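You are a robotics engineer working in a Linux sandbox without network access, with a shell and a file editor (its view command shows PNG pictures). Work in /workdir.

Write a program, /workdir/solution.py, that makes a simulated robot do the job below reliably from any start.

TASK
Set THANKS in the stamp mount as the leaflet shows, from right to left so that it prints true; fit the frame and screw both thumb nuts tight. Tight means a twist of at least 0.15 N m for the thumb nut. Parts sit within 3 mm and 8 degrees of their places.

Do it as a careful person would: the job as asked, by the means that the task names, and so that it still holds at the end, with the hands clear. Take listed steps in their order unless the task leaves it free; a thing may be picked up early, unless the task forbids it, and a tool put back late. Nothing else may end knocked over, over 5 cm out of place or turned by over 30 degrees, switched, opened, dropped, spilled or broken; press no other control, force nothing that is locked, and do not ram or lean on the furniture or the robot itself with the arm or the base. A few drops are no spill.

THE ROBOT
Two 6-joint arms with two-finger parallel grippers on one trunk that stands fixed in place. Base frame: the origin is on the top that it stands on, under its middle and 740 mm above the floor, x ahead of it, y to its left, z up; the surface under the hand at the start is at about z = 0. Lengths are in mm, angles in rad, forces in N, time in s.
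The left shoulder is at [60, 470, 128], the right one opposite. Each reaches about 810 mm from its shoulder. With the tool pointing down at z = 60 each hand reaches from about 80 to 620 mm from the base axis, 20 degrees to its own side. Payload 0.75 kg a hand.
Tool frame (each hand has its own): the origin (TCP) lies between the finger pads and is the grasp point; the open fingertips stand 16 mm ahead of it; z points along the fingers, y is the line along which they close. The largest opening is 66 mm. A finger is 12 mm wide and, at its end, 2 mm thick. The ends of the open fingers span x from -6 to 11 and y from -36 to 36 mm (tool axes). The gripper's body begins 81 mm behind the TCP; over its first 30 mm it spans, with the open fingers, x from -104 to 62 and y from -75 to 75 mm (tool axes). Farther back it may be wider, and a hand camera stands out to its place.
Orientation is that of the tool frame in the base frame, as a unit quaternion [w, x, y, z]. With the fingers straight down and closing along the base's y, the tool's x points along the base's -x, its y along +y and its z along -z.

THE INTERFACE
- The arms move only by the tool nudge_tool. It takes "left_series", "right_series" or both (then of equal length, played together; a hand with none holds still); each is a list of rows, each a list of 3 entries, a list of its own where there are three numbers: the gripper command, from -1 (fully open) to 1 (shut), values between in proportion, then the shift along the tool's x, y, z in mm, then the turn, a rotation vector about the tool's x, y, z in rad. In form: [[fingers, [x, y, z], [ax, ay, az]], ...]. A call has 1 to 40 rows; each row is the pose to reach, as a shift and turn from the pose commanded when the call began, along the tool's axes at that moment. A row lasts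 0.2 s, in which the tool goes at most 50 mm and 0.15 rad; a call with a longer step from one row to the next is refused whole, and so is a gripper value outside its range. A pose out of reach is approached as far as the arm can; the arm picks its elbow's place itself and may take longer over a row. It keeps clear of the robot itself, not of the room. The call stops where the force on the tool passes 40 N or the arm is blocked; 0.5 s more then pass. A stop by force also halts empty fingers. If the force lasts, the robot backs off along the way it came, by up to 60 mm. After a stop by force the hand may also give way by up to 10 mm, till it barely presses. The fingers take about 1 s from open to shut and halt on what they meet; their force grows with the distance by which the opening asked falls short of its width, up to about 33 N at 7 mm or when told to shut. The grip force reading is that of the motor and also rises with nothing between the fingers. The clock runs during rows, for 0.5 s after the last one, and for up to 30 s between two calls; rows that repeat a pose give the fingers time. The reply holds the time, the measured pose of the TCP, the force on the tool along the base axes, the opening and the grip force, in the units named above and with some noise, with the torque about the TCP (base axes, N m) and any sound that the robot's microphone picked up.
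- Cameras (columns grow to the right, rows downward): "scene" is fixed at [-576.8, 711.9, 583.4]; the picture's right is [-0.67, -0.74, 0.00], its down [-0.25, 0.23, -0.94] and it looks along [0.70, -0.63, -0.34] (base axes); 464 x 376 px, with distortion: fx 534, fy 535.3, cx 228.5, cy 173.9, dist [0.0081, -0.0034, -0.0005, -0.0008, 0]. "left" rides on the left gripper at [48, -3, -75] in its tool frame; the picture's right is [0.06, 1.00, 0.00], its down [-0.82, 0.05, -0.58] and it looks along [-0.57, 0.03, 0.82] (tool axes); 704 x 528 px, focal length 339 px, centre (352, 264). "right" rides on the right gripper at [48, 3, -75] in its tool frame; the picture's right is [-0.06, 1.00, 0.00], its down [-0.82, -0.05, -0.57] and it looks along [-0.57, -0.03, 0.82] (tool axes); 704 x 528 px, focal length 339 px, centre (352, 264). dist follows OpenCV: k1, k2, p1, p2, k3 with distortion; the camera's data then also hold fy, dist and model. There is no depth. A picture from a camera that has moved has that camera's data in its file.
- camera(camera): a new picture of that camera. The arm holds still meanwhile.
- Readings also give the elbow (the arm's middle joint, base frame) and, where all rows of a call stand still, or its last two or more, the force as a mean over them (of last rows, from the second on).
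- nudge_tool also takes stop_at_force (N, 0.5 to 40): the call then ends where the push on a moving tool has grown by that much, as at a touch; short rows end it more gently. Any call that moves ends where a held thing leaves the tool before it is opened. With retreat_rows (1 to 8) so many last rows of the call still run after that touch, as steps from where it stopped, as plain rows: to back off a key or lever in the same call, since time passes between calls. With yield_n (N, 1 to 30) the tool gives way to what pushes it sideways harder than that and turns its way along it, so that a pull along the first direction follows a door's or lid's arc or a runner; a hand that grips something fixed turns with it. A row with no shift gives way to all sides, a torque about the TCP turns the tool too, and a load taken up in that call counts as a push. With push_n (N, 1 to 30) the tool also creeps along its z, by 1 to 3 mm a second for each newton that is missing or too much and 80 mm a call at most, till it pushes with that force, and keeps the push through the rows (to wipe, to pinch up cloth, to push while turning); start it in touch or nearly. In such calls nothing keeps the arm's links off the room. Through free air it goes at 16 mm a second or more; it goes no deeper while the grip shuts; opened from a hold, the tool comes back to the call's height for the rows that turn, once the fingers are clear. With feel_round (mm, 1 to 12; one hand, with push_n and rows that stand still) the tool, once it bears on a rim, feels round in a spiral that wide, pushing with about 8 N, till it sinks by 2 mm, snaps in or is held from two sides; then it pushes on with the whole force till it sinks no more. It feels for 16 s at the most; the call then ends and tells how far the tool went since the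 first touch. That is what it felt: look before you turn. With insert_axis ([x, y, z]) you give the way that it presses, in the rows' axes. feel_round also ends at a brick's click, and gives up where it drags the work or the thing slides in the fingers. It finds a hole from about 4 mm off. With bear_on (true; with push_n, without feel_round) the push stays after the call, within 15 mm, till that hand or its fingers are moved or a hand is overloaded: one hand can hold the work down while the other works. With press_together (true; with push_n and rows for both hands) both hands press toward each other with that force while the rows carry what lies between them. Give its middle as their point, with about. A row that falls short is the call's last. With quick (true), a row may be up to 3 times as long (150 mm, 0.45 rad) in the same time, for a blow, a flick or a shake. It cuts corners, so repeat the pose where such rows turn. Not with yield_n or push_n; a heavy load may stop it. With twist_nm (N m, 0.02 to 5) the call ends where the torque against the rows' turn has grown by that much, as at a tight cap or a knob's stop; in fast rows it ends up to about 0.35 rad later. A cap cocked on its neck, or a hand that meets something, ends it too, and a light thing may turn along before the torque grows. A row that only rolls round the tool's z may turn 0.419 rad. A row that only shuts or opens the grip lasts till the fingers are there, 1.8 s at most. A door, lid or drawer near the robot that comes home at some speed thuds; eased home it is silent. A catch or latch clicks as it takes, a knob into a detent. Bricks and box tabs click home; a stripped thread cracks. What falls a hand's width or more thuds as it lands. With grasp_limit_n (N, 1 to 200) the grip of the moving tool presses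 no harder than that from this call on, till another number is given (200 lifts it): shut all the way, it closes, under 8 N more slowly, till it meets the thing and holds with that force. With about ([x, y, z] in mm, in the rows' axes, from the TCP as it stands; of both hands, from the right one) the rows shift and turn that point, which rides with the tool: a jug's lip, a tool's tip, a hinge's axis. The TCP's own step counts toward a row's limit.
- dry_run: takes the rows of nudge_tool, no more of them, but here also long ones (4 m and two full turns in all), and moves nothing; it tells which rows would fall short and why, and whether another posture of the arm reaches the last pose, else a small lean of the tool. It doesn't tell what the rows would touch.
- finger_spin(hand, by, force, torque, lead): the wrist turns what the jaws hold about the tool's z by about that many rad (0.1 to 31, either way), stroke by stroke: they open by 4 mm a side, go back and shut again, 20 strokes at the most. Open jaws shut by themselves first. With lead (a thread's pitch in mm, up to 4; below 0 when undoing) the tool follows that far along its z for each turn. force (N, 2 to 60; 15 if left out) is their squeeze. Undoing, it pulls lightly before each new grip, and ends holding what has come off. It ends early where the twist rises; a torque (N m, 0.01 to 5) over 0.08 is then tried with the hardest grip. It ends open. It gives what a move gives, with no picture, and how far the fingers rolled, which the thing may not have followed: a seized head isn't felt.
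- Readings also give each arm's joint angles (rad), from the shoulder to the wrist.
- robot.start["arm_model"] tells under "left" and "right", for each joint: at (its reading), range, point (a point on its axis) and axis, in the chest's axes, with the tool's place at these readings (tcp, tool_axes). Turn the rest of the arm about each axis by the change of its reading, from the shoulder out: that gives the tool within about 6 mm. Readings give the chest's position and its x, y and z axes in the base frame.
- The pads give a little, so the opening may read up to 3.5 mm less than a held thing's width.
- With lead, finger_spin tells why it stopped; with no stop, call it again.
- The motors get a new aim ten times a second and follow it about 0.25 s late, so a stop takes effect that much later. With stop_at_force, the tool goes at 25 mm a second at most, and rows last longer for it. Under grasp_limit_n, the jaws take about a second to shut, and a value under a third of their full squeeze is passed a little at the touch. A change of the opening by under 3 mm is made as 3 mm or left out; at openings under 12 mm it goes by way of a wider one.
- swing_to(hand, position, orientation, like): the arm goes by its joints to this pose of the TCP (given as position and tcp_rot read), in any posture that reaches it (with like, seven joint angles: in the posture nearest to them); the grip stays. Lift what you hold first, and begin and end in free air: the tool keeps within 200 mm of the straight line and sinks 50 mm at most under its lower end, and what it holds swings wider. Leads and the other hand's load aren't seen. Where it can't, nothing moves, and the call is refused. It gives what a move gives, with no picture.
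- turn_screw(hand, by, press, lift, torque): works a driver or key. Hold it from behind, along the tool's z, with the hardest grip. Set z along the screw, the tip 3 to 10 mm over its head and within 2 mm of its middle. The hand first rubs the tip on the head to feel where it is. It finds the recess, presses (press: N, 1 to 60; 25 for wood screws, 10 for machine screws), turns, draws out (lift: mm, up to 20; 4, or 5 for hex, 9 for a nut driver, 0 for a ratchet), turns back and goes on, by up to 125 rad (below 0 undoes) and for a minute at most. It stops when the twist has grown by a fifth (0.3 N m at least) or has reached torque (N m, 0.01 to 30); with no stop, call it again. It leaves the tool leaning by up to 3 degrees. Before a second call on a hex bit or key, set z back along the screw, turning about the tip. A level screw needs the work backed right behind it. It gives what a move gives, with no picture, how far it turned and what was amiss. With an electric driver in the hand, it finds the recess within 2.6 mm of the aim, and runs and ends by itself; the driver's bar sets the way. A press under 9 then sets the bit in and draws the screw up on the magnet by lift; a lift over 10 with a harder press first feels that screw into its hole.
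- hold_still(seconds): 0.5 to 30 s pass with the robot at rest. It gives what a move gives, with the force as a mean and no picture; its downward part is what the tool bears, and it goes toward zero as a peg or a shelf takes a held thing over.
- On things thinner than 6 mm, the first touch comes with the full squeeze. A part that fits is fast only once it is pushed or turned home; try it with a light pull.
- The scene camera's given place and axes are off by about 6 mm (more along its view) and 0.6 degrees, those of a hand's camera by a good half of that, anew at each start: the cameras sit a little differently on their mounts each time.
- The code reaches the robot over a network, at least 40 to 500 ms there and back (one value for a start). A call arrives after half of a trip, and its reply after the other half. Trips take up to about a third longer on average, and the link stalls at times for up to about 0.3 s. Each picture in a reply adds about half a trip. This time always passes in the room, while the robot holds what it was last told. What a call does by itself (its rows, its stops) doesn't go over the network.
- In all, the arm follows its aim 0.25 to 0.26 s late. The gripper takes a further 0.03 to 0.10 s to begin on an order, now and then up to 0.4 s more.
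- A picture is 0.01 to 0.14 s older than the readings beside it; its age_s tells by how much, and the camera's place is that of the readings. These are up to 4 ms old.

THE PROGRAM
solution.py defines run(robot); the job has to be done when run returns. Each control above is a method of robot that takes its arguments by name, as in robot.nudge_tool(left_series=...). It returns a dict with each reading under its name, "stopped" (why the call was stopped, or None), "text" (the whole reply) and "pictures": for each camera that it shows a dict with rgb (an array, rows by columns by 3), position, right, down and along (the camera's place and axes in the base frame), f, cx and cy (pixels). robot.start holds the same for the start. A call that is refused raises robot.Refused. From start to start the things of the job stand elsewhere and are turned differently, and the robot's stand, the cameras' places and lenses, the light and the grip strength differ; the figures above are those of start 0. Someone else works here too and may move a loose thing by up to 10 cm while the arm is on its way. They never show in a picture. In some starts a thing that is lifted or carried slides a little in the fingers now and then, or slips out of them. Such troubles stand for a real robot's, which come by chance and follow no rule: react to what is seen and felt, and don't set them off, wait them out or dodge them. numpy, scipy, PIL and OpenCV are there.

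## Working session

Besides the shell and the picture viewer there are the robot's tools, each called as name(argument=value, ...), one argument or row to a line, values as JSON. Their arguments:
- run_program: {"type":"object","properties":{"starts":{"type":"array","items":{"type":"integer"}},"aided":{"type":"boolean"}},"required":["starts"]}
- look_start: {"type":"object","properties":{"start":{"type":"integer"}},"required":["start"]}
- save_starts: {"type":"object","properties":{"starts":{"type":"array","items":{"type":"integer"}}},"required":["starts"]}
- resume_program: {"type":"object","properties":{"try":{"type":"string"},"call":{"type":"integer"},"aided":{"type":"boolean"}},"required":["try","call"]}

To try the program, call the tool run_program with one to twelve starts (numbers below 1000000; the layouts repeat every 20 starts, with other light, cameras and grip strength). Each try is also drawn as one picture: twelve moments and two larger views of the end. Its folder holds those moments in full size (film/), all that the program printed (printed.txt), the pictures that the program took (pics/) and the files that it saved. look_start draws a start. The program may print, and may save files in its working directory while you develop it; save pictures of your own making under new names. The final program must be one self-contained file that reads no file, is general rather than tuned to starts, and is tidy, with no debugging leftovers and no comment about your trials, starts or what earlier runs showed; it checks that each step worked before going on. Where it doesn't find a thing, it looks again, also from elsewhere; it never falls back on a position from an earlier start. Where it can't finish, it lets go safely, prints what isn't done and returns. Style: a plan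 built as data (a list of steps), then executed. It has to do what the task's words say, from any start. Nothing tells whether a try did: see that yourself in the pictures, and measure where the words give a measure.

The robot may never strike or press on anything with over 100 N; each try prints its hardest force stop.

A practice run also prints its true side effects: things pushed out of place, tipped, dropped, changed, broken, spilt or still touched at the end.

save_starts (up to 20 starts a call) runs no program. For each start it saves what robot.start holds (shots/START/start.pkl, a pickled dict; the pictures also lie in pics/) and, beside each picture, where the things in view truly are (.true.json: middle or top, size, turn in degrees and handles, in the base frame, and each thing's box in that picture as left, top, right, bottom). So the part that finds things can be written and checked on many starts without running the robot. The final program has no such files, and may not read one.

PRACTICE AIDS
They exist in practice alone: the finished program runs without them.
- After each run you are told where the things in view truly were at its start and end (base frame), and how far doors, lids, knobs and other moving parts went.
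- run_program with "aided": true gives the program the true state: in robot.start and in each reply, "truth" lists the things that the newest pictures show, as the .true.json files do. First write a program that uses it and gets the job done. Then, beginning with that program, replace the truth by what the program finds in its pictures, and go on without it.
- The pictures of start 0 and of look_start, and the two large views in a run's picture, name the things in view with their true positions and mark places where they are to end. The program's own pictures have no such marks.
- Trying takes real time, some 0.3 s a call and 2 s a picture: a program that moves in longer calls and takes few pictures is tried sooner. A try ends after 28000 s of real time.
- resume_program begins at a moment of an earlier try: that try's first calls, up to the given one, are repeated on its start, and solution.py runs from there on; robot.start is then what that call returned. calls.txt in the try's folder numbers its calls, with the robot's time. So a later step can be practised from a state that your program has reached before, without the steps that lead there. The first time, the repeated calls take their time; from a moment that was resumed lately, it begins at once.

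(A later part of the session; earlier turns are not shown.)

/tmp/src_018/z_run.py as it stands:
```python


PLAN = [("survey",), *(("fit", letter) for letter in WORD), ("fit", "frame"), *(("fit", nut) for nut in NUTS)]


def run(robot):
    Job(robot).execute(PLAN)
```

```bash
cd /workdir; cat src/f_calibrate.py src/g_bench.py
```

```text
# ---------------------------------------------------------------- calibration

TABLE = np.array([[20, -520], [720, 340]])
CELL = 2.0
CELLS = np.stack(np.meshgrid(*(np.arange(*ends, CELL) for ends in TABLE.T), indexing="ij"), axis=2)
# How far the joints' readings and the camera's given place on the hand may be off.
DOUBT = np.array([0.012, 0.012, 0.012, 0.04, 0.04, 0.04, 2.5, 2.5, 3.7, 0.0045, 0.0045, 0.0045])
WIDE = (50, 50, 50, 0.3, 0.3, 0.3)


def from_above(view, z):
    """The picture laid onto a level plane over the table, and which of its cells the camera sees well."""
    points = np.dstack([CELLS, np.full(CELLS.shape[:2], z)])
    eye = view.camera[:3, 3]
    return sample(view.image, view.project(points)), view.sees(points) & (norm(points - eye, axis=2) < 2 * eye[2])


def balance_white(hand, views):
    """Scales the camera's colours so that the table is a middling grey."""
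    table = np.vstack([image[seen] for image, seen in (from_above(view, 0) for view in views)])
    gain = np.float32(120 / np.median(table, axis=0))
    hand.white = hand.white * gain
    for view in views:
        view.image *= gain


def wooden(image):
    lean, warmth = tints(image)
    return (warmth > 0.22) & (lean < 0.15)


def facing(view, place):
    """Axes whose z points from the place to the camera."""
    toward = unit(view.camera[:3, 3] - place[:3, 3])
    across = unit(np.cross(place[:3, 1], toward))
    return np.transpose([across, np.cross(toward, across), toward])


def find_mount(view):
    """Fits the mount to a patch of wood of its size, if the picture shows one."""
    image, seen = from_above(view, 12)
    wood = cv2.morphologyEx((wooden(image) & seen).astype(np.uint8), cv2.MORPH_CLOSE, np.ones((3, 3)))
    wood = cv2.morphologyEx(wood, cv2.MORPH_OPEN, cv2.getStructuringElement(cv2.MORPH_ELLIPSE, (29, 29)))
    for outline in cv2.findContours(wood, cv2.RETR_EXTERNAL, cv2.CHAIN_APPROX_NONE)[0]:
        corners = TABLE[0] + CELL * cv2.boxPoints(cv2.minAreaRect(outline))[:, ::-1]
        short, long = sorted((corners[1] - corners[0], corners[2] - corners[1]), key=norm)
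        if 65 < norm(short) < 115 and 230 < norm(long) < 320:
            guess = upright((*corners.mean(0), 0), np.arctan(-long[0] / (long[1] + 1e-9)))
            tilts = around(0.09, 0.045)
            offsets = grid(around(9, 3), around(12, 4), around(24, 12), tilts, tilts, around(0.05, 0.025))
            return view.search(SHAPES["mount"], guess, offsets, 2.5, WIDE, facing(view, guess))
    return Fit(STILL, 0, 0, None)


class Observation:
    """Where a camera saw the mount, or its own fingers, and how much each direction of that counts."""

    def __init__(self, view, fit, of_fingers):
        self.hand, self.joints, self.of_fingers = view.hand, view.joints, of_fingers
        self.seen = inverse(view.camera) @ fit.place
        spread = 4 * inverse(fit.information) + np.diag([0.4, 0.4, 0.4, 0.0025, 0.0025, 0.0025]) ** 2
        self.weights = np.linalg.cholesky(inverse(spread)).T

    def misses(self, mount):
        thing = STILL if self.of_fingers else inverse(self.hand.true_pose(self.joints)) @ mount
        return self.weights @ difference(self.seen, inverse(self.hand.eye) @ thing)


def observe(view, shape, guess, reaches, of_fingers=False):
    slack = (4, 4, 4, 0.01, 0.01, 0.01) if of_fingers else WIDE
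    fit = view.refine(shape, guess, slack, reaches, guess[:3, :3], masked=not of_fingers)
    return [Observation(view, fit, of_fingers)] if fit.sound(0.6, 60) else []


def observe_fingers(view):
    return observe(view, finger_shape(view.opening), view.tool, (30, 20, 12, 8, 5, 3, 2), True)


def adjust(hands, observations, mount):
    """Sets the joints' offsets and the cameras' places to agree best with the observations. Gives the mount's place."""
    def apply(x):
        for hand, part in zip(hands, x[3:].reshape(-1, 12) * DOUBT):
            hand.offsets, hand.eye = part[:6], moved(hand.given_eye, part[6:9], part[9:])
        return moved(mount, (100 * x[0], 100 * x[1], 0), (0, 0, x[2]))

    def residuals(x):
        place = apply(x)
        return np.concatenate([observation.misses(place) for observation in observations] + [x])

    start = np.zeros(3 + 12 * len(hands))
    return apply(solve(residuals, solve(residuals, start, 2)[0], 4, 6 * len(observations), 2.5)[0])


def edges_from_above(views, z):
    """The mean of the pictures' edges, laid onto a level plane."""
    field, count = 0, 0.5
    for view in views:
        image, seen = from_above(view, z)
        field, count = field + edge_field(image, 1.0) * seen[..., None], count + seen
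    return np.float32(field / count[..., None])


def best_matches(field, points, tangents, weights, yaws, bonus=0):
    """For each yaw, how well a level outline matches the field's edges at best, and where; the best first."""
    half, peaks = int(norm(points, axis=1).max() / CELL) + 1, []
    for yaw in yaws:
        cells, (x, y, _) = (points @ spin((0, 0, yaw)).T / CELL + half).round().astype(int), spin((0, 0, yaw)) @ tangents.T
        pattern = np.zeros((2 * half + 1, 2 * half + 1, 2), np.float32)
        pattern[cells[:, 0], cells[:, 1]] = np.transpose([x * x - y * y, -2 * x * y] * weights / abs(weights).sum())
        match = bonus + sum(cv2.filter2D(field[..., k], -1, pattern[..., k], borderType=cv2.BORDER_CONSTANT) for k in (0, 1))
        peaks.append((match.max(), upright((*CELLS.reshape(-1, 2)[match.argmax()], 0), yaw)))
    return sorted(peaks, key=lambda peak: -peak[0])


def find_frame(views, mount):
    """Matches the frame's outline against all edges as seen from above, on its rest or on the table."""
    shape = SHAPES["frame"]
    on_mount = (abs((CELLS - mount[:2, 3]) @ mount[:2, :2]) < (46, 139)).all(2)
    for height in (REST_HEIGHT, 0):
        field = edges_from_above(views, height + FRAME_THICKNESS) * ~on_mount[..., None]
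        peaks = best_matches(field, shape.points, shape.tangents, np.ones(len(shape.points)), around(np.pi / 2, 0.035))
        for guess in (raised(place, height) for _, place in peaks[:8]):
            for view in sorted(views, key=lambda view: -view.shown_size(shape, guess))[:2]:
                fit = view.search(shape, guess, LEVEL_OFFSETS, 1.5, LEVEL_SLACK)
                if fit.sound(0.7, 120):
                    return fit.place
    return None


def find_leaflet(views, mount):
    """The middle of the leaflet's foot, which is the nearest edge of that length behind the mount."""
    points = grid([0], around(LEAFLET_HALF + 60, CELL), [0])
    weights = np.where(abs(points[:, 1]) < LEAFLET_HALF, 1.0, -1.0)
    behind = CELLS[..., 0] - mount[0, 3]
    bonus = np.where(behind > 80, -0.004 * behind, -9)
    _, guess = best_matches(edges_from_above(views, 0), points, points * 0 + (0, 1, 0), weights, around(0.2, 0.006), bonus)[0]
    offsets = grid(around(6, 2), around(30, 2), [0], [0], [0], [0])
    fit = max((view.search(leaflet_shape(), guess, offsets, 1.5, (4, 10, 1, 0.002, 0.02, 0.01)) for view in views),
              key=lambda fit: fit.hits)
    note('leaflet', guess, fit.place, fit.hits, fit.share, [t['centre'] + [t['yaw']] for t in TRACE.truth or [] if t['name'] == 'leaflet'] if TRACE else '')  #dev
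    return upright(fit.place[:3, 3], yaw_of(fit.place)) if fit.sound(0.6, 50) else guess


LEVEL_OFFSETS = grid(around(6, 1.5), around(6, 1.5), [0], [0], [0], around(0.045, 0.015))
LEVEL_SLACK = (3, 3, 1, 0.005, 0.005, 0.05)


# ---------------------------------------------------------------- what stands where

WORD = "THANKS"
NUTS = ("first nut", "second nut")
CLEAR_HEIGHT = 90.0
SURE = {False: 0.88, True: 0.5}
PARK = {"left": (270, 330, 250), "right": (270, -330, 250)}
# Tours over the table: for each hand, the tool's yaw and the points from which it looks.
TOURS = [
    {"left": (-np.pi / 2, grid([310], range(300, 50, -60), [230])),
     "right": (np.pi / 2, grid([310], range(-440, -50, 55), [230]))},
    {"left": (0.0, grid([160, 260, 360], [120], [200])),
     "right": (0.0, np.vstack([grid([160, 260, 360], [-120], [200]), grid([400, 310, 220], [-300], [200])]))},
]


def kind_of(name):
    return "nut" if name in NUTS else name


class Bench:
    """The two hands, the places of the things as last seen, and how the fitted ones lie in the mount's axes."""

    def __init__(self, robot):
        self.robot = robot
        self.hands = [Hand(robot, name) for name in ("left", "right")]
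        self.places, self.fitted = {"pole": STILL}, {}
        self.load, self.done = None, set()

    def set_back(self, hand, tool):
        """The pose drawn toward the shoulder until the gripper can turn in front of the leaflet."""
        if "leaflet" not in self.places:
            return tool
        leaflet, toward = self.places["leaflet"], unit((hand.pivots[0] - tool[:3, 3]) * (1, 1, 0))
        excess = (inverse(leaflet) @ tool)[0, 3] + 45
        return moved(tool, toward * max(excess, 0) / max(-toward @ leaflet[:3, 0], 0.3))

    def cross(self, hand, goal, **options):
        """Goes to above goal over the top of everything, and round the leaflet."""
        hand.rise(CLEAR_HEIGHT, speed=120)
        start, end = hand.tool, at_height(goal, max(CLEAR_HEIGHT, goal[2, 3]))
        ways = [self.set_back(hand, tool) for tool in (start, end) if apart(self.set_back(hand, tool), tool) > 1]
        hand.move(*ways, end, **options)

    def park(self, hand):
        self.cross(hand, pointing_down(PARK[hand.name], 0), opening=WIDEST)

    def travel(self, hand, goal, **options):
        """Goes to above goal, once the other hand is out of the way."""
        for other in self.hands:
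            if other is not hand and norm(other.tool[:3, 3] - PARK[other.name]) > 30:
                self.park(other)
        self.cross(hand, goal, **options)

    def tour(self, stations):
        views = []
        for hand in self.hands:
            yaw, points = stations[hand.name]
            for point in points:
                self.travel(hand, pointing_down(point, yaw), opening=WIDEST)
                views.append(hand.look())
        return views

    def calibrate(self, views):
        """Finds the mount, and by it and the fingers how the hands truly stand."""
        fingers, sights = [], []
        for hand in self.hands:
            own = [view for view in views if view.hand is hand]
            balance_white(hand, own)
            fingers += sum((observe_fingers(view) for view in own[-3:]), [])
        adjust(self.hands, fingers, STILL)
        for hand in self.hands:
            for view in reversed([view for view in views if view.hand is hand]):
                view.update()
                fit = find_mount(view)
                if fit.sound(0.75, 200):
                    sights += observe(view, SHAPES["mount"], fit.place, (3, 2))
                    mount = upright((*fit.place[:2, 3], 0), yaw_of(fit.place))
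                    break
            else:
                raise Trouble(f"the {hand.name} camera did not find the mount")
        for reaches in ((6, 4, 3, 2), (3, 2, 2)):
            mount = adjust(self.hands, fingers + sights, mount)
            for view in views:
                view.update()
            sights = sum((observe(view, SHAPES["mount"], mount, reaches) for view in views), [])
        self.places["mount"] = adjust(self.hands, fingers + sights, mount)
        for view in views:
            view.update()
        note('mount', self.places["mount"], truth('mount'), len(fingers), len(sights))  #dev
        for hand in self.hands: note(hand.name, (hand.offsets * 1000).round(), dd(difference(hand.given_eye, hand.eye)), [round(norm(o.misses(self.places["mount"])), 1) for o in fingers + sights if o.hand is hand])  #dev

    def survey(self):
        views = []
        for stations in TOURS:
            views += self.tour(stations)
            try:
                self.calibrate(views)
            except Trouble as trouble:
                print(f"Looking again: {trouble}")
                continue
            self.places["leaflet"] = find_leaflet(views, self.places["mount"])
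            self.take_stock(views)
            self.note_frame(views)
            return
        raise Trouble("the mount is not to be found")

    def take_stock(self, views):
        """Notes where the blocks and nuts stand that the pictures show, and gives their names."""
        groups = []
        seen = [sighting for view in views for sighting in sightings(view) if self.is_loose(sighting)]
        for sighting in sorted(seen, key=lambda s: norm(s.point - s.view.camera[:3, 3])):
            same = [g for g in groups if g[0].scores.keys() == sighting.scores.keys() and norm(g[0].point - sighting.point) < 14]
            if same:
                same[0].append(sighting)
            else:
                groups.append([sighting])
        names = [name for name in (*LETTERS, *NUTS) if name not in self.fitted]
        merits = np.zeros((len(groups), len(names)))
        for (k, group), (n, name) in itertools.product(enumerate(groups), enumerate(names)):
            score = np.mean([sighting.scores.get(kind_of(name), 0) for sighting in group[:3]])
            away = {other: apart(pose(group[0].point), self.places[other]) for other in names if other in self.places}
            if score > SURE[name in NUTS] or score > 0.5 and name not in away and min(away.values(), default=99) > 15:
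                merits[k, n] = score - 0.0003 * away.get(name, 300)
        found = {names[n]: groups[k][0].places[kind_of(names[n])]
                 for k, n in zip(*linear_sum_assignment(merits, maximize=True)) if merits[k, n] > 0}
        for name in found: (name in self.places and apart(self.places[name], found[name]) < 8) or note('found', name, found[name], merits[:, names.index(name)].max(), truth(name))  #dev
        self.places.update(found)
        return set(found)

    def note_frame(self, views):
        frame = find_frame(views, self.places["mount"])
        note('frame', frame, truth('frame'))  #dev
        if frame is not None:
            self.places["frame"] = frame
            if frame[2, 3] > REST_HEIGHT / 2:
                self.places["rest"] = upright((*frame[:2, 3], 0), yaw_of(frame))

    def on_mount(self, point):
        return (abs(carry(inverse(self.places["mount"]), point)[:2]) < (36, 129)).all()

    def is_loose(self, sighting):
        """Whether it is near enough the work to belong to it, and neither on the mount nor printed on the leaflet."""
        point = sighting.point
        ray = np.linspace(point, sighting.view.camera[:3, 3], 60)
        printed = gaps(ray, "leaflet", self.places["leaflet"]).min() < 0
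        return not printed and not self.on_mount(point) and (TABLE[0] < point[:2]).all() and (point[:2] < TABLE[1]).all()
```

```bash
cd /workdir; cat src/h_plan.py src/i_carry.py
```

```text
# ---------------------------------------------------------------- choosing grasps

class Grip:
    """A way to hold a thing: the tool's pose in its axes, its width in the fingers, and whether it can be fitted so."""

    def __init__(self, cost, grasp, width, final):
        self.cost, self.grasp, self.width, self.final, self.opening = cost, grasp, width, final, width + 11


def grips(height, width, yaws, final_lean, cost=0.0):
    """Grips from above, upright and leaning, with the fingertips at that height on the thing."""
    leans = grid((0, -0.06, 0.06, -0.11, 0.11, -0.16, 0.16), (0, -0.08, 0.08, -0.16, 0.16, -0.26, 0.26, 0.38, 0.5, 0.6, 0.68))
    return [Grip(cost + 12 * abs(roll) + 4 * abs(pitch),
                 pointing_down((0, 0, height + 3 * abs(pitch)), yaw) @ pose(axes=spin((roll, pitch, 0))) @ pose(-FINGERTIP),
                 width, max(abs(roll), abs(pitch)) <= final_lean) for yaw in yaws for roll, pitch in leans]


ALONG, ACROSS, ALL_ROUND = (0, np.pi), (-np.pi / 2, np.pi / 2), np.arange(12) * np.pi / 6
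GRIPS = dict.fromkeys(LETTERS, grips(11.5, 22, ALONG, 0.3) + grips(11.5, BLOCK_WIDTH, ACROSS, -1))
GRIPS["frame"] = grips(-7, 42, ACROSS, 0.1) + grips(-3, 42, ACROSS, 0.1, 0.8) + grips(1, 42, ACROSS, 0.1, 1.6)
GRIPS["nut"] = grips(2.8, 26, ALL_ROUND, 0)
# What each thing takes up, as upright prisms: middle in y, half length in x and y, rounding beyond that, top.
BULK = dict.fromkeys(LETTERS, [(0, 9.5, 15, 0, 8), (0, 9.5, 11, 0, LETTER_TOP)])
BULK.update(nut=[(0, 0, 0, 13, NUT_HEIGHT)], frame=[(0, 21, 106, 0, FRAME_THICKNESS)],
            rest=[(0, 8, 80, 0, REST_HEIGHT), (-66, 28, 7, 0, REST_HEIGHT), (66, 28, 7, 0, REST_HEIGHT)],
            mount=[(0, 40, 133, 0, 9.4), (0, 25, 108, 0, MOUNT_TOP), (-STUD_Y, 0, 0, 3, STUD_TOP), (STUD_Y, 0, 0, 3, STUD_TOP)],
            pole=[(0, 0, 0, 53, 42), (0, 0, 0, 46, 68), (0, 0, 0, 32, 108), (0, 0, 0, 22, 160)])
RELAY_COST, POOR_SIGHT_COST = 1.2, 0.3


def finger_points(opening):
    """Points on the outside of the fingers, in the tool's axes."""
    side, across, up = grid((-1, 1), (0, 0.5, 1), (0, 4, 8, 12, 17, 24, 32, 42, 54)).T
    return np.c_[-1.5 - 0.37 * up + across * (9.8 + 0.57 * up), side * (opening / 2 + 2.5 + 0.55 * up), 16 - up]


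def body_points():
    """Points round the gripper's body and the wrist, in the tool's axes."""
    half = np.array([(62, 40), (30, 75), (-35, 75), (-70, 55), (-104, 35)])
    rim = np.vstack([half, half[::-1] * (1, -1)])
    levels = [(rim, -81), (rim, -111), (rim * 0.8, -160)]
    return np.vstack([np.c_[corners, np.full(len(rim), z)] for corners, z in levels] +
                     [edge[0] for corners, z in levels for edge in loop(corners, z, 25)])


BODY_POINTS = body_points()


def gaps(points, name, place):
    """How far each point is from the thing."""
    local = carry(inverse(place), points)
    if name == "leaflet":
        x, y, z = local.T
        return np.max([(LEAFLET_LEAN * z - x) / 1.12, abs(y) - LEAFLET_HALF, x - LEAFLET_DEPTH], axis=0) - 6
    y, half_x, half_y, rounding, top = np.array(BULK[kind_of(name)], float).T
    beyond = np.stack([abs(local[:, :1]) - half_x, abs(local[:, 1:2] - y) - half_y])
    beside = norm(np.maximum(beyond, 0), axis=0) + np.minimum(beyond.max(0), 0) - rounding
    return np.maximum(beside, local[:, 2:] - top).min(1)


class Move:
    """A way to take a thing: the hand, its grip, and where it can put the thing, if at its goal."""

    def __init__(self, cost, hand, grip, seat):
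        self.cost, self.hand, self.grip, self.seat = cost, hand, grip, seat


class Planner(Bench):
    def seats(self, name):
        """The places, in the mount's axes, at which the thing may end."""
        if name == "frame":
            return [upright((0, 0, FRAME_SEAT), yaw) for yaw in (0, np.pi)]
        if name in NUTS:
            seats = [upright((0, y, NUT_SEAT), yaw) for y in (-STUD_Y, STUD_Y) for yaw in ALL_ROUND]
            taken = [self.places[other] for other in self.fitted if other in NUTS and other != name]
            return [seat for seat in seats if all(apart(self.places["mount"] @ seat, nut) > 20 for nut in taken)]
        y = (WORD.index(name) + 0.5) * BLOCK_WIDTH - RECESS_END
        return [upright((0, y, RECESS_FLOOR), -np.pi / 2)]

    def crowding(self, name, hand, tool, grip):
        """A cost that grows as the hand comes near anything but the named thing."""
        fingers = carry(tool, np.vstack([finger_points(grip.opening), finger_points(grip.width)]))
        body = carry(tool, BODY_POINTS)
        points = np.vstack([fingers, body])
        room = min(gaps(points, other, place).min() for other, place in self.places.items() if other != name)
        way_in = np.linspace(0, 1, 6)[:, None, None] * (self.set_back(hand, tool) - tool)[:3, 3] + body + 40 * UP
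        room = min(room, body[:, 2].min() - 8, gaps(way_in.reshape(-1, 3), "leaflet", self.places["leaflet"]).min())
        return 0.02 * max(0, 15 - room) + 0.3 * max(0, 4 - room) + 1.5 * max(0, -room, 0.5 - fingers[:, 2].min())

    @staticmethod
    def serves(hand, tool):
        return hand.reaches(tool) and hand.reaches(at_height(tool, CLEAR_HEIGHT))

    def seat_for(self, name, hand, grip):
        """A seat to which the hand can bring the thing in that grip."""
        tools = [(seat, self.places["mount"] @ seat @ grip.grasp) for seat in self.seats(name) if grip.final]
        tools = [(seat, tool) for seat, tool in tools
                 if abs(tool[:3, 0] @ self.places["mount"][:3, 1]) > 0.9 and hand.may_reach(at_height(tool, CLEAR_HEIGHT))]
        tools.sort(key=lambda pair: abs(hand.joints_for(pair[1])[5]))
        return next((seat for seat, tool in tools if self.serves(hand, tool)), None)

    def choose(self, name, place, worst=12.0):
        """The cheapest way to take the thing from that place."""
        best = Move(worst, None, None, None)
        for grip in sorted(GRIPS[kind_of(name)], key=lambda grip: grip.cost):
            if grip.cost >= best.cost:
                break
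            tool = place @ grip.grasp
            for hand in filter(lambda hand: hand.may_reach(tool), reversed(self.hands)):
                cost = grip.cost + self.crowding(name, hand, tool, grip)
                if cost < best.cost and self.serves(hand, tool):
                    seat = self.seat_for(name, hand, grip)
                    if seat is None:
                        cost += RELAY_COST
                    elif name in LETTERS and (seat @ grip.grasp)[1, 0] < 0:
                        cost += POOR_SIGHT_COST
                    if cost < best.cost:
                        best = Move(cost, hand, grip, seat)
        return best

    def relay_place(self, name, hand, grip, grasp):
        """A free place on the table that the hand reaches, and from which the thing can be brought to its seat."""
        spots = grid(np.arange(120, 420, 12), np.arange(-160, 160, 12), [0])
        room = np.min([gaps(spots, other, place) for other, place in self.places.items() if other != name], axis=0)
        far = [norm(spots[:, :2] - each.pivots[0, :2], axis=1) for each in self.hands]
        own = far[self.hands.index(hand)]
        badness = np.maximum(far[1] - 545, 0) + np.maximum(own - 555, 0) + 3 * np.maximum(45 - room, 0)
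        best = (np.inf, None)
        for k in np.argsort(badness + 0.01 * norm(spots - hand.tool[:3, 3], axis=1))[:60:4]:
            for yaw in ALL_ROUND:
                place = upright(spots[k], yaw)
                cost = 0.01 * badness[k] + self.crowding(name, hand, place @ grasp, grip)
                if room[k] > 24 and cost < best[0] and self.serves(hand, place @ grasp):
                    onward = self.choose(name, place, min(best[0] - cost, RELAY_COST))
                    if onward.seat is not None:
                        best = (cost + onward.cost, place)
            if best[0] < 0.2:
                break
        if best[1] is None:
            raise Trouble(f"there is no free place to hand {name} over")
        return best[1]


# ---------------------------------------------------------------- taking, carrying and putting down

class Load:
    """The thing in a hand, the way in which it was to be taken, and the tool's pose in its axes as last seen."""

    def __init__(self, name, move, grasp):
        self.name, self.hand, self.grip, self.seat, self.grasp = name, move.hand, move.grip, move.seat, grasp

    @property
    def place(self):
        return self.hand.tool @ inverse(self.grasp)

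    def move(self, *places, **options):
        self.hand.move(*(place @ self.grasp for place in places), **options)


def holds(hand, grip):
    return -4.5 < hand.opening - grip.width < 1.5


def alike(name, place, other):
    """The same place, turned as near to other as the thing's symmetry allows."""
    if name in NUTS:
        return upright(place[:3, 3], yaw_of(other))
    if name in ("H", "N", "frame") and place[:3, 0] @ other[:3, 0] < 0:
        return place @ upright((0, 0, 0), np.pi)
    return place


# How far each kind of thing is sought from where it should lie in the fingers, and how freely it is then fitted.
IN_FINGERS = dict.fromkeys(LETTERS, (grid(around(6, 1), around(3, 1), np.arange(-4, 11, 2), [0], around(0.1, 0.1), [0]),
                                     (3, 1.5, 1.5, 0.04, 0.08, 0.04)))
IN_FINGERS.update(frame=(IN_FINGERS["T"][0], (3, 1.5, 1.5, 0.004, 0.04, 0.02)),
                  nut=(grid(around(4, 1), around(2, 1), np.arange(-2, 7), [0], [0], [0]), (3, 1.5, 1, 0.004, 0.008, 0.002)))
ON_TABLE = dict.fromkeys(LETTERS, (3, 3, 1, 0.008, 0.008, 0.1))
ON_TABLE.update(nut=(3, 3, 0.2, 0.002, 0.002, 0.001))


class Carrier(Planner):
    def spot(self, name, view):
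        """Fits the loose thing in a picture taken near it. Tells whether it is there."""
        kind, known = kind_of(name), self.places[name]
        in_view = self.take_stock([view])
        if name == "frame" or name not in in_view and self.on_mount(known[:3, 3]):
            view.covers = [(self.stamp("mount"), self.places["mount"])]
            offsets = grid(around(6, 1.5), around(6, 1.5), around(3, 3), [0], [0], around(0.045, 0.015))
            fit = view.search(SHAPES[kind], known, offsets, 2.0, (3, 3, 1.5, 0.01, 0.01, 0.05))
        elif name in in_view:
            fit = view.refine(SHAPES[kind], self.places[name], ON_TABLE[kind])
        else:
            return False
        note('spot', name, fit.place, fit.hits, fit.share, truth(name))  #dev
        self.places[name] = alike(name, fit.place, known)
        return fit.sound(0.7, 100) if name == "frame" else fit.sound(0.5)

    def approach(self, name):
        """Brings a hand over the thing and sees it there. Gives the way to take it."""
        for _ in range(6):
            if name not in self.places:
                self.look_for(name)
            known = self.places[name]
            move = self.choose(name, known)
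            if move.hand is None:
                del self.places[name]
                raise Trouble(f"no hand can get at {name}")
            note('approach', name, move.hand.name, move.cost, known @ move.grip.grasp, 'direct' if move.seat is not None else 'relay')  #dev
            self.travel(move.hand, known @ move.grip.grasp, opening=WIDEST)
            move.hand.move(raised(known @ move.grip.grasp, 42), speed=120)
            if not self.spot(name, move.hand.look()):
                del self.places[name]
                continue
            place = self.places[name]
            cost = self.crowding(name, move.hand, place @ move.grip.grasp, move.grip)
            if apart(known, place) < 9 and norm(turn_between(known, place)) < 0.2 and cost < move.cost + 1:
                return move
        raise Trouble(f"{name} does not show where it was seen")

    def look_for(self, name):
        for stations in TOURS:
            views = self.tour(stations)
            self.take_stock(views)
            if name == "frame":
                self.note_frame(views)
            if name in self.places:
                return
        raise Trouble(f"{name} is not to be found")

    def take(self, name):
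        move = self.approach(name)
        hand, grip = move.hand, move.grip
        goal = self.places[name] @ grip.grasp
        hand.move(raised(goal, 24), speed=80, opening=grip.opening)
        error = hand.settle(goal, (1.5, 2.2, 1.5), speed=50)
        load = Load(name, move, inverse(self.places[name]) @ hand.tool)
        if (abs(error[:3]) < 3.2).all():
            hand.set_jaws(0)
        note('take', name, dd(error), hand.opening, TRACE.last[hand.name + '_grasp_force'])  #dev
        if not holds(hand, grip):
            raise Trouble(f"the grasp on {name} missed")
        self.load = load
        return load

    def inspect_load(self, load):
        """Sees how the thing lies in the fingers. Gives the picture."""
        view, shape = load.hand.look(), SHAPES[kind_of(load.name)]
        view.covers = [(self.stamp("mount"), self.places["mount"])]
        guess, (offsets, slack) = load.place, IN_FINGERS[kind_of(load.name)]
        fit = view.search(shape, guess, offsets, 2.0, slack, view.tool[:3, :3])
        note('held', load.name, dd(difference(guess, fit.place)), fit.hits, fit.share, fit.place, truth(load.name), load.hand.opening)  #dev
        if not holds(load.hand, load.grip) or not fit.sound(0.5):
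            raise Trouble(f"{load.name} is not in the fingers as it should be")
        load.grasp = inverse(fit.place) @ view.tool
        view.covers = [(shape, fit.place)]
        return view

    def stamp(self, base, without=None):
        """The shape of the mount, or of its body alone, with the parts fitted so far."""
        parts = [(FITTED_SHAPES[kind_of(name)], place) for name, place in self.fitted.items() if name != without]
        return joined([(SHAPES[base], STILL), *parts])

    @staticmethod
    def lower(load, place, step):
        """Lowers the thing toward place in steps so short that it never presses hard. Gives how far above it stops."""
        gap = aim = load.place[2, 3] - place[2, 3]
        for _ in range(20):
            deepest = max(gap - step - 1.5, -2.0)
            aim = max(min(aim, gap) - step, deepest)
            load.move(raised(place, aim), speed=25, pressing=True)
            before, gap = gap, load.place[2, 3] - place[2, 3]
            note('  lower', dd(difference(place, load.place)), force(load.hand)[0], truth(load.name))  #dev
            if gap < 0.7 or before - gap < 0.6 and aim == deepest:
                break
        return gap

    def let_go(self, load):
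        self.load = None
        load.hand.set_jaws(load.grip.opening - 2)
        load.hand.rise(CLEAR_HEIGHT, speed=80)

    def put_down(self, load):
        """Puts the thing down where it can be taken better."""
        if load.name == "frame":
            place = alike("frame", raised(self.places["rest"], REST_HEIGHT), load.place)
        else:
            place = self.relay_place(load.name, load.hand, load.grip, load.grasp)
        note('relay', place)  #dev
        self.travel(load.hand, place @ load.grasp)
        load.move(raised(place, 32), speed=100)
        self.inspect_load(load)
        load.move(raised(place, 5), speed=60)
        self.lower(load, raised(place, -1), 3.2)
        self.places[load.name] = at_height(load.place, place[2, 3])
        self.let_go(load)
```

```bash
cd /workdir; cat src/j_fit.py src/z_run.py; cat dev/build.py dev/trace.py dev/lib.py dev/t_plan.py dev/ed.py
```

```text
# ---------------------------------------------------------------- seeing how the parts sit

# For each kind of part: where it is sought round its seat, how freely it is then fitted, and how far off it may sit.
IN_MOUNT = dict.fromkeys(LETTERS, (grid(around(1, 1), np.arange(-3, 7, 0.75), (0, 4, 8), [0], [0], [0]),
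                                   (1, 1.5, 0.6, 0.01, 0.01, 0.03), (2, 1.8, 1.5, 0.05, 0.05, 0.07)))
IN_MOUNT["S"] = (*IN_MOUNT["T"][:2], (2, 2.8, 1.5, 0.05, 0.05, 0.07))
IN_MOUNT["frame"] = (grid([0], [0], np.arange(0, 20, 1.5), around(0.12, 0.015), [0], [0]),
                     (1, 1, 1.5, 0.02, 0.005, 0.01), (2, 2.5, 1.5, 0.015, 0.05, 0.05))
IN_MOUNT["nut"] = (grid([0], [0], np.arange(0, 8, 0.5), [0], [0], [0]),
                   (0.4, 0.4, 1.5, 0.003, 0.003, 0.001), (2, 2, 1.2, 0.05, 0.05, np.pi))


class Inspector(Carrier):
    def see_mount(self, view, without=None):
        """The place of the mount's body, which has some play in its plate, as this picture shows it."""
        guess = self.places["mount"]
        offsets = grid(around(4, 0.8), around(4, 0.8), around(1.5, 1.5), [0], [0], [0])
        fit = view.search(self.stamp("mount", without), guess, offsets, 1.5, (2, 2, 1.5, 0.0005, 0.0005, 0.01))
        offsets = grid(around(3, 0.5), around(1, 0.5), [0], [0], [0], around(0.02, 0.005))
        fit = view.search(self.stamp("body", without), fit.place, offsets, 1.0, (1, 1, 0.7, 0.003, 0.003, 0.015))
        note('mount', dd(difference(guess, fit.place)), fit.hits, fit.share)  #dev
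        if not fit.sound(0.45, 25):
            raise Trouble("the mount does not show where it was")
        return fit.place

    def home(self, name):
        """The seat nearest to where the fitted part lies."""
        return min(self.seats(name), key=lambda seat: norm((seat - self.fitted[name])[:2] * (9, 9, 9, 1)))

    def is_home(self, name):
        home, place = self.home(name), self.fitted[name]
        return (abs(np.r_[(place - home)[:3, 3], turn_between(home, place)]) < IN_MOUNT[kind_of(name)][2]).all()

    def see_fitted(self, hand, doubtful=None):
        """Looks into the mount and notes how the parts lie. Gives its place, and the parts seen at their seats."""
        view, seated = hand.look(), set()
        if doubtful:
            view.covers = [(FITTED_SHAPES[kind_of(doubtful)], self.places["mount"] @ self.fitted[doubtful])]
        mount = self.see_mount(view, doubtful)
        for name in self.fitted:
            guess, (offsets, slack, _) = mount @ self.home(name), IN_MOUNT[kind_of(name)]
            if name == "frame" or apart(view.camera, guess) < 0.85 * (view.camera[2, 3] - guess[2, 3]):
                view.covers = [(self.stamp("mount", without=name), mount)]
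                fit = view.search(FITTED_SHAPES[kind_of(name)], guess, offsets, 1.0, slack, mount[:3, :3])
                if fit.sound(0.6, 28):
                    self.fitted[name] = inverse(mount) @ fit.place
                    self.places[name] = self.places["mount"] @ self.fitted[name]
                    seated |= {name} if self.is_home(name) else set()
                if fit.hits: note('   fitted', name, inverse(mount) @ fit.place, fit.hits, fit.share, name in seated, truth(name))  #dev
        return mount, seated

    def look_along(self, y):
        """Brings a hand over that point of the mount's axis, with its camera looking toward the middle."""
        goal = self.places["mount"] @ pointing_down((0, y, CLEAR_HEIGHT + 5), -np.sign(y) * np.pi / 2)
        for hand in reversed(self.hands):
            if hand.reaches(goal):
                self.travel(hand, goal, opening=WIDEST)
                return hand
        raise Trouble("no hand reaches the mount")

    def check(self, *names):
        """Makes sure that the parts sit at their seats; those that don't are to be done again, if nothing covers them."""
        doubts = set(names)
        for y in (STUD_Y, -STUD_Y, 30, -30) if doubts & set(NUTS) else (45, -45, 10, -10):
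            doubts -= self.see_fitted(self.look_along(y))[1]
            if not doubts:
                return
        for name in doubts:
            if name in NUTS:
                self.done.discard(("tighten", name))
            elif not set(self.fitted) & (set(NUTS) if name == "frame" else {"frame"}):
                self.take_back(name)
        raise Trouble(f"not seen at its seat: {', '.join(sorted(doubts))}")

    def take_back(self, name):
        del self.fitted[name]
        self.done.discard(("fit", name))


# ---------------------------------------------------------------- fitting the parts

# Where a part is aimed on its first and later tries to go in, in mm from its seat.
AIMS = [(0, 0), (0, 0), (0, 0.8), (0, -0.8), (0.8, 0), (-0.8, 0), (0, 0), (0, 1.6), (0, -1.6), (0, 0)]
# Twists as the wrist reads them, which is with about 0.05 N m of its own friction.
FIRM_TWIST, LEAST_TWIST = 0.28, 0.22
STROKE = 2.6
NUT_GRIP = grips(4.5, 26, [0], 0)[0]
TRIES = 5


class Job(Inspector):
    def fit(self, name):
        if name in self.fitted:
            return None if name in NUTS else self.check(name)
        load = self.take(name)
        for _ in range(2):
            if load.seat is None:
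                self.put_down(load)
                load = self.take(name)
        if load.seat is None:
            raise Trouble(f"no hand can bring {name} to its seat")
        return {"frame": self.set_frame, "nut": self.set_nut}.get(kind_of(name), self.set_block)(load)

    def hover(self, load, aim):
        """Brings the thing to aim, in the mount's axes, and sees both anew. Gives the mount's place."""
        self.travel(load.hand, self.places["mount"] @ aim @ load.grasp)
        load.move(self.places["mount"] @ aim, speed=90)
        return self.see_mount(self.inspect_load(load))

    def peck(self, load, mount, goal, clear, step):
        """Lowers the thing to goal from that far above it; where it catches, lifts it and aims anew."""
        for aim in (moved(goal, (x, y, 0)) for x, y in AIMS):
            load.move(mount @ raised(aim, clear), speed=40)
            mount = self.see_mount(self.inspect_load(load))
            if self.lower(load, mount @ aim, step) < 2.2:
                return mount
        raise Trouble(f"{load.name} does not go in")

    def leave(self, load):
        self.fitted[load.name] = load.seat
        self.places[load.name] = self.places["mount"] @ load.seat
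        self.let_go(load)
        if load.name not in self.see_fitted(load.hand, load.name)[1]:
            self.check(load.name)

    def set_block(self, load):
        """Sets the block in where there is room, and slides it to the right against the one before."""
        def aside(y, z):
            return moved(load.seat, (0, y, z))

        hemmed_in = load.name == WORD[-1] or WORD[WORD.index(load.name) + 1] in self.fitted
        gap, rim = 0.5 if hemmed_in else 3.5, MOUNT_TOP - RECESS_FLOOR
        mount = self.hover(load, aside(3.5, 38))
        if WORD[(WORD.index(load.name) + 1) % len(WORD)] not in self.fitted or load.name == WORD[-1]:
            load.move(mount @ aside(3.5, 31), mount @ aside(3.5, rim + 8), speed=50)
        else:
            load.move(mount @ aside(gap, 31), speed=50)
        mount = self.peck(load, mount, aside(gap, 2.5), rim + 1, 3.2)
        for lead in (2.5, 4.5, 6.5):
            load.move(mount @ aside(-lead, 1.5), speed=20, pressing=True)
            note('slid', dd(difference(mount @ load.seat, load.place)), force(load.hand), truth(load.name))  #dev
            if (inverse(mount) @ load.place - load.seat)[1, 3] < 0.5:
                break
        load.move(mount @ aside(-0.7, -1.2), speed=20, pressing=True)
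        self.leave(load)

    def set_frame(self, load):
        """Threads the frame onto the studs as far as the fingertips under it allow, and lets it slide home."""
        mount = self.hover(load, raised(load.seat, 34))
        height = max(0, MOUNT_TOP + 1.5 - carry(load.seat @ load.grasp, FINGERTIP)[2])
        self.peck(load, mount, raised(load.seat, height), 23 - height, 2.6)
        note('frame let go', dd(difference(mount @ load.seat, load.place)), truth('frame'))  #dev
        self.leave(load)

    def set_nut(self, load):
        """Puts the nut onto its stud and gives it a first turn."""
        start = raised(load.seat, STUD_TOP - NUT_SEAT - 5)
        self.peck(load, self.hover(load, raised(start, 31)), start, 10, 2.6)
        self.fitted[load.name], self.places[load.name], self.load = start, self.places["mount"] @ start, None
        self.stroke(load.name, load.hand)

    def grip_nut(self, name, hand, mount):
        """Comes down on the nut on its stud with the wrist turned back, and shuts the fingers."""
        yaw = yaw_of(hand.tool @ inverse(NUT_GRIP.grasp)) + hand.joints[5] + STROKE
        goal = upright(carry(mount, self.fitted[name][:3, 3]), yaw) @ NUT_GRIP.grasp
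        hand.rise(goal[2, 3] + 16, speed=80)
        hand.move(raised(goal, 16), opening=NUT_GRIP.opening)
        error = hand.settle(goal, (2.2, 2.5, 2.0), speed=40)
        note('grip', dd(error), truth(name), truth('mount'))  #dev
        if (abs(error[:3]) > 3.5).any():
            raise Trouble(f"the fingers do not get round {name}")
        hand.set_jaws(0)
        if not holds(hand, NUT_GRIP):
            if hand.opening < 15:
                self.take_back(name)
                del self.places[name]
            raise Trouble(f"the grasp on {name} missed")

    def stroke(self, name, hand):
        """Turns the gripped nut as far as the wrist goes, or till it is firm, and lets go. Gives the highest twist."""
        start, twists = hand.joints[5], [0.0]
        hand.relax(press=4)
        free = hand.roll(STROKE - start, twist_nm=0.1)
        sunk = min((hand.joints[5] - start) / (2 * np.pi), self.fitted[name][2, 3] - NUT_SEAT)
        self.fitted[name] = raised(self.fitted[name], -sunk)
        note('stroke', hand.joints[5] - start, hand.tool, hand.opening, force(hand), self.fitted[name][2, 3], truth(name), truth('mount'))  #dev
        while not free and len(twists) < 14 and hand.joints[5] < 2.98 and max(twists) < min(FIRM_TWIST, twists[-1] + 0.08):
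            hand.roll(0.035)
            twists.append(hand.twist)
            note('tighten', hand.twist, hand.opening, truth(name), truth('mount'))  #dev
        hand.set_jaws(NUT_GRIP.opening + 3)
        return max(twists)

    def tighten(self, name):
        """Turns the nut down till two grips running find it firm, and sees that it bears on the frame."""
        end = self.fitted[name][1, 3]
        hand = self.look_along(end)
        mount, _ = self.see_fitted(hand, name)
        twists = [0.0, 0.0]
        while min(twists[-2:]) < LEAST_TWIST:
            if len(twists) > 16:
                raise Trouble(f"{name} does not come tight")
            self.grip_nut(name, hand, mount)
            twists.append(self.stroke(name, hand))
        if name not in self.see_fitted(self.look_along(end), name)[1]:
            self.check(name)
        print(f"The {name} is tight: the wrist read {twists[-2]:.2f} and {twists[-1]:.2f} N m.")

    def recover(self):
        """Empties the hands after a trouble: puts down what is still held, or notes where it fell."""
        load = self.load
        if load and holds(load.hand, load.grip):
            return self.put_down(load)
        self.load = None
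        if load and load.seat is not None and apart(load.place, self.places["mount"] @ load.seat) < 8:
            self.fitted[load.name] = load.seat
            self.places[load.name] = self.places["mount"] @ load.seat
        elif load and apart(load.place, self.places[load.name]) > 15:
            del self.places[load.name]
        for hand in self.hands:
            if hand.grip > 0.9:
                hand.set_jaws(min(hand.opening + 12, WIDEST))
            hand.rise(CLEAR_HEIGHT, speed=80)
        return None

    def attempt(self, action, *arguments):
        """Tells whether the action went through, and says why if it did not."""
        try:
            action(*arguments)
        except (Trouble, self.robot.Refused) as trouble:
            print(f"{' '.join([action.__name__, *arguments])}: {trouble}")
            note('TROUBLE', action.__name__, *arguments, trouble)  #dev
            return False
        return True

    def clear(self):
        for hand in self.hands:
            self.park(hand)

    def execute(self, plan):
        """Does the first step that is not done, until none is left or one has failed too often."""
        failures = Counter()
        while (step := next((step for step in plan if step not in self.done), None)) and failures[step] < TRIES:
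            checkpoint(self, step)  #dev
            if self.attempt(getattr(self, step[0]), *step[1:]):
                self.done.add(step)
            else:
                failures[step] += 1
                self.attempt(self.recover)
        checkpoint(self, ('end',))  #dev
        self.attempt(self.clear)
        left = [" ".join(step) for step in plan if step not in self.done]
        print(f"Not done: {'; '.join(left)}." if left else f"{WORD} is set, the frame is on and both nuts are tight.")


PLAN = [
    ("survey",),
    *(("fit", letter) for letter in WORD),
    ("check", *WORD),
    ("fit", "frame"),
    *((step, nut) for nut in NUTS for step in ("fit", "tighten")),
    ("check", *WORD, "frame", *NUTS),
]


def run(robot):
    Job(robot).execute(PLAN)
"""build.py [--final] [--last N] [--resume RUN STEP] [--extra file]"""
import glob,argparse,pickle,base64,zlib,re
a=argparse.ArgumentParser(); a.add_argument('--final',action='store_true'); a.add_argument('--last',type=int); a.add_argument('--resume',nargs=2); a.add_argument('--extra'); a.add_argument('-o',default='/workdir/solution.py'); a=a.parse_args()
s=''.join(open(f).read() for f in sorted(glob.glob('/workdir/src/[a-z]_*.py')))
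if a.final:
    s=''.join(l for l in s.splitlines(True) if not l.rstrip().endswith('#dev'))
else:
    st,first,call='',0,0
    if a.resume:
        n,_,st=a.resume[0].partition('/'); d=glob.glob(f'/workdir/runs/{int(n):03d}_start{st or chr(42)}')[0]; first=int(a.resume[1]); call,blob=pickle.load(open(d+'/log.pkl','rb'))[1][first]
        st=base64.b64encode(zlib.compress(blob)).decode(); print('resume',d.split('/')[-1],'call',call)
    s+=open('/workdir/dev/trace.py').read()+f'\nSTATE,FIRST,LAST,CALL0={st!r},{first},{a.last},{call}\nEXTRA={(open(a.extra).read() if a.extra else "")!r}\n'
open(a.o,'w').write(s); compile(s,'s','exec'); print(len(s.splitlines()),'lines')


# ---- dev only
import pickle as _pickle, base64 as _b64, time as _time, zlib as _zlib, traceback as _tb
np.set_printoptions(precision=2, suppress=True, linewidth=200)
class Trace:
    def __init__(s, robot):
        s.r, s.log, s.start, s.Refused = robot, [], robot.start, robot.Refused
        s.truth, s.pics, s.states, s.t = robot.start.get('truth'), 0, {}, 0
        s.log.append(('start', {}, s.slim(robot.start)))
    def slim(s, rep):
        return {**rep, 'pictures': {k: {a: b for a, b in v.items() if a != 'rgb'} for k, v in rep.get('pictures', {}).items()}}
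    def __getattr__(s, m):
        def call(**kw):
            rep = getattr(s.r, m)(**kw); s.log.append((m, kw, s.slim(rep)))
            s.truth = rep.get('truth') or s.truth; s.t = rep.get('time_s', s.t); s.pics += m == 'camera'
            if m != 'camera': s.last = rep
            if rep['stopped'] or 'short by' in rep['text'] or m == 'finger_spin' or 'sound' in rep['text']:
                note('REPLY', m, rep['stopped'], [l for l in rep['text'].split('\n') if not l.startswith(('left_', 'right_', 'chest', 'time_s', 'left joints', 'right joints'))])
            return rep
        return call
TRACE = None
def note(*a):
    f = lambda x: f'{x:.2f}' if isinstance(x, (float, np.floating)) else (show(x) if isinstance(x, np.ndarray) and x.shape == (4, 4) else str(x))
    if not TRACE: return print(*map(f, a))
    print(f'[{len(TRACE.log) - 1 + CALL0} p{TRACE.pics} {TRACE.t:.0f}s]', *map(f, a), file=open('notes.txt', 'a'))
def show(p):
    return f'<{p[0,3]:.1f} {p[1,3]:.1f} {p[2,3]:.1f} y{np.degrees(yaw_of(p if p[2,2] > 0 else p @ pose(axes=DOWN))):.1f} t{np.degrees(p[0,2]):.1f},{np.degrees(p[1,2]):.1f}>'
def dd(d): return '(' + ' '.join(f'{x:.1f}' for x in d[:3]) + ' | ' + ' '.join(f'{x:.1f}' for x in np.degrees(d[3:])) + ')'
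def truth(name):
    key = {'frame': 'metal frame', 'mount': 'stamp mount'}.get(name, 'thumb nut' if 'nut' in name else f'letter {name.lower()} block')
    return ['{:.0f},{:.0f},{:.0f}/{:.0f}/{:.0f}'.format(*t['centre'], t['yaw'], t['tilt']) for t in (TRACE and TRACE.truth) or [] if t['name'] == key]
def force(hand): return TRACE.last[hand.name + '_ft_force'], TRACE.last[hand.name + '_moment']
def dump_state(job):
    d = lambda o, skip: {k: v for k, v in vars(o).items() if k not in skip}
    return _pickle.dumps((d(job, ('hands', 'robot', 'load')), [d(h, ('robot',)) for h in job.hands]))
def load_state(blob, robot):
    j, hs = _pickle.loads(blob); job = Job.__new__(Job); vars(job).update(j); job.robot = robot; job.hands = []; job.load = None; job.done = j.get('done', set())
    for h in hs:
        o = Hand.__new__(Hand); vars(o).update(h); o.robot = robot; job.hands.append(o)
    if isinstance(job.fitted, list): job.fitted = {n: job.seats(n)[0] for n in job.fitted}
    return job
def checkpoint(job, k):
    if TRACE:
        n = max(TRACE.states, default=FIRST - 1) + 1
        TRACE.states[n] = (len(TRACE.log) - 1 + CALL0, dump_state(job)); note('==== STEP', n, *k)
def run(robot):
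    global TRACE
    TRACE = Trace(robot); t0 = _time.process_time()
    try:
        job = load_state(_zlib.decompress(_b64.b64decode(STATE)), TRACE) if STATE else Job(TRACE)
        if EXTRA: exec(EXTRA, {**globals(), 'job': job})
        else: job.execute(PLAN[:LAST])
    except Exception:
        note(_tb.format_exc()); print(_tb.format_exc()[-200:])
    finally:
        note('END cpu', _time.process_time() - t0)
        _pickle.dump((TRACE.log, TRACE.states), open('log.pkl', 'wb'))
import glob
for _f in sorted(glob.glob('/workdir/src/[a-z]_*.py'))+['/workdir/dev/trace.py']: exec(compile(open(_f).read(),_f,'exec'))
import pickle,json
from PIL import Image
CALL0=0
class FakeRobot:
    Refused=RuntimeError
    def __init__(s,start): s.start=start
def rundir(n):
    n,_,st=str(n).partition('/'); return glob.glob(f'/workdir/runs/{int(n):03d}_start{st or chr(42)}')[0]
class Replay:
    """returns the logged replies of a run in order (optionally from a checkpoint)"""
    Refused=RuntimeError
    def __init__(s,n,step=None):
        s.d=rundir(n); s.log,s.states=pickle.load(open(s.d+'/log.pkl','rb')); s.k=0
        fs=[f for f in sorted(glob.glob(s.d+'/pics/*.png')) if not f.split('/')[-1].startswith('000')]
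        cams=[i for i,l in enumerate(s.log) if l[0]=='camera']; s.files=dict(zip(cams,fs[len(fs)-len(cams):])); s.cams=cams
        s.start=s.log[0][2]; s.call0=min([c for c,_ in s.states.values()] or [0])
        if step is not None: s.k=s.states[step][0]-s.call0
    def reply(s,k):
        m,kw,rep=s.log[k]
        if m=='camera': rep={**rep,'pictures':{c:{**p,'rgb':np.array(Image.open(s.files[k]).convert('RGB'))} for c,p in rep['pictures'].items()}}
        return rep
    def __getattr__(s,m):
        def call(**kw):
            s.k+=1
            assert s.log[s.k][0]==m,(s.k,m,s.log[s.k][0])
            return s.reply(s.k)
        return call
    def job(s,step=None): return load_state(s.states[max(s.states) if step is None else step][1],s)
    def view(s,job,p):
        """p-th picture (from 1)"""
        k=s.cams[p-1]; name=s.log[k][1]['camera']; h=[h for h in job.hands if h.name==name][0]
        h.read([l[2] for l in s.log[:k] if name+'_position' in l[2]][-1]); s.k=k-1; return h.look()
def draw(view,items,scale=2,crop=None,gamma=0.8):
    im=(255*np.clip(view.image[...,::-1]/255,0,1)**gamma).astype(np.uint8); im=cv2.resize(im,None,fx=scale,fy=scale,interpolation=cv2.INTER_CUBIC)
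    for k,(shape,place) in enumerate(items):
        for p in view.outline(shape,place)[1]: cv2.circle(im,tuple(np.clip(((p+.5)*scale-.5)*16,-1e6,1e6).astype(int)),12,[(0,255,0),(255,255,0),(255,0,255),(0,255,255)][k%4],-1,cv2.LINE_AA,4)
    return im if crop is None else im[crop[1]*scale:crop[3]*scale,crop[0]*scale:crop[2]*scale]
exec(open('/workdir/dev/lib.py').read())
import sys,time
def layout(s):
    T={}
    for c in ['left','right','scene']:
        for t in json.load(open(f'shots/{s}/pics/000_{c}.true.json'))['things']: T[(t['name'],tuple(t['centre']))]=t
    P={'pole':STILL}
    for t in T.values():
        n=t['name']; y=np.radians(t['yaw']); c=t['centre']
        if 'block' in n: P[n[7].upper()]=upright((*c[:2],0),y)
        if n=='thumb nut': P[NUTS[NUTS[0] in P]]=upright((*c[:2],0),0)
        if n=='metal frame': P['frame']=upright((*c[:2],12),y+np.pi/2); P['rest']=raised(P['frame'],-12)
        if n=='stamp mount': P['mount']=upright((*c[:2],0),0)
    if 'mount' not in P:
        P['mount']=upright({8:(285,-120,0),17:(335,-170,0)}.get(s,(335,-70,0)),0)
    return P
if __name__=='__main__':
  for s in range(20):
    job=Job(FakeRobot(pickle.load(open(f'shots/{s}/start.pkl','rb')))); job.places=layout(s); out=[]; t0=time.time()
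    for name in (*WORD,'frame',*NUTS):
        if name not in job.places: continue
        m=job.choose(name,job.places[name]); d=lambda m:f"{m.hand.name[0]}{m.cost:.1f}"+(f"[{np.degrees(m.grip.grasp[2,1]):.0f},{np.degrees(m.grip.grasp[2,0]):.0f}]" if m.grip.grasp[2,2]>-.999 else '')
        o=f'{name[:5]}:{d(m)}'
        if m.seat is None:
            try:
                p=job.relay_place(name,m.hand,m.grip.grasp,m.grip.opening); m=job.choose(name,p); o+=f'>({p[0,3]:.0f},{p[1,3]:.0f}){d(m)}'
            except Trouble as e: o+='>NONE'; m.seat=job.seats(name)[0]
        job.places[name]=job.places['mount']@m.seat; out.append(o)
    print(s,f'{time.time()-t0:.0f}s',' '.join(out))
def sub(f,a,b,n=1):
    f='/workdir/src/'+f; s=open(f).read(); assert a in s,(f,a); open(f,'w').write(s.replace(a,b) if n==0 else s.replace(a,b,n))
def between(f,a,b,new):
    """replace from marker a up to (not incl.) marker b (None: end)"""
    f='/workdir/src/'+f; s=open(f).read(); i=s.index(a); j=len(s) if b is None else s.index(b,i); open(f,'w').write(s[:i]+new+s[j:])
```

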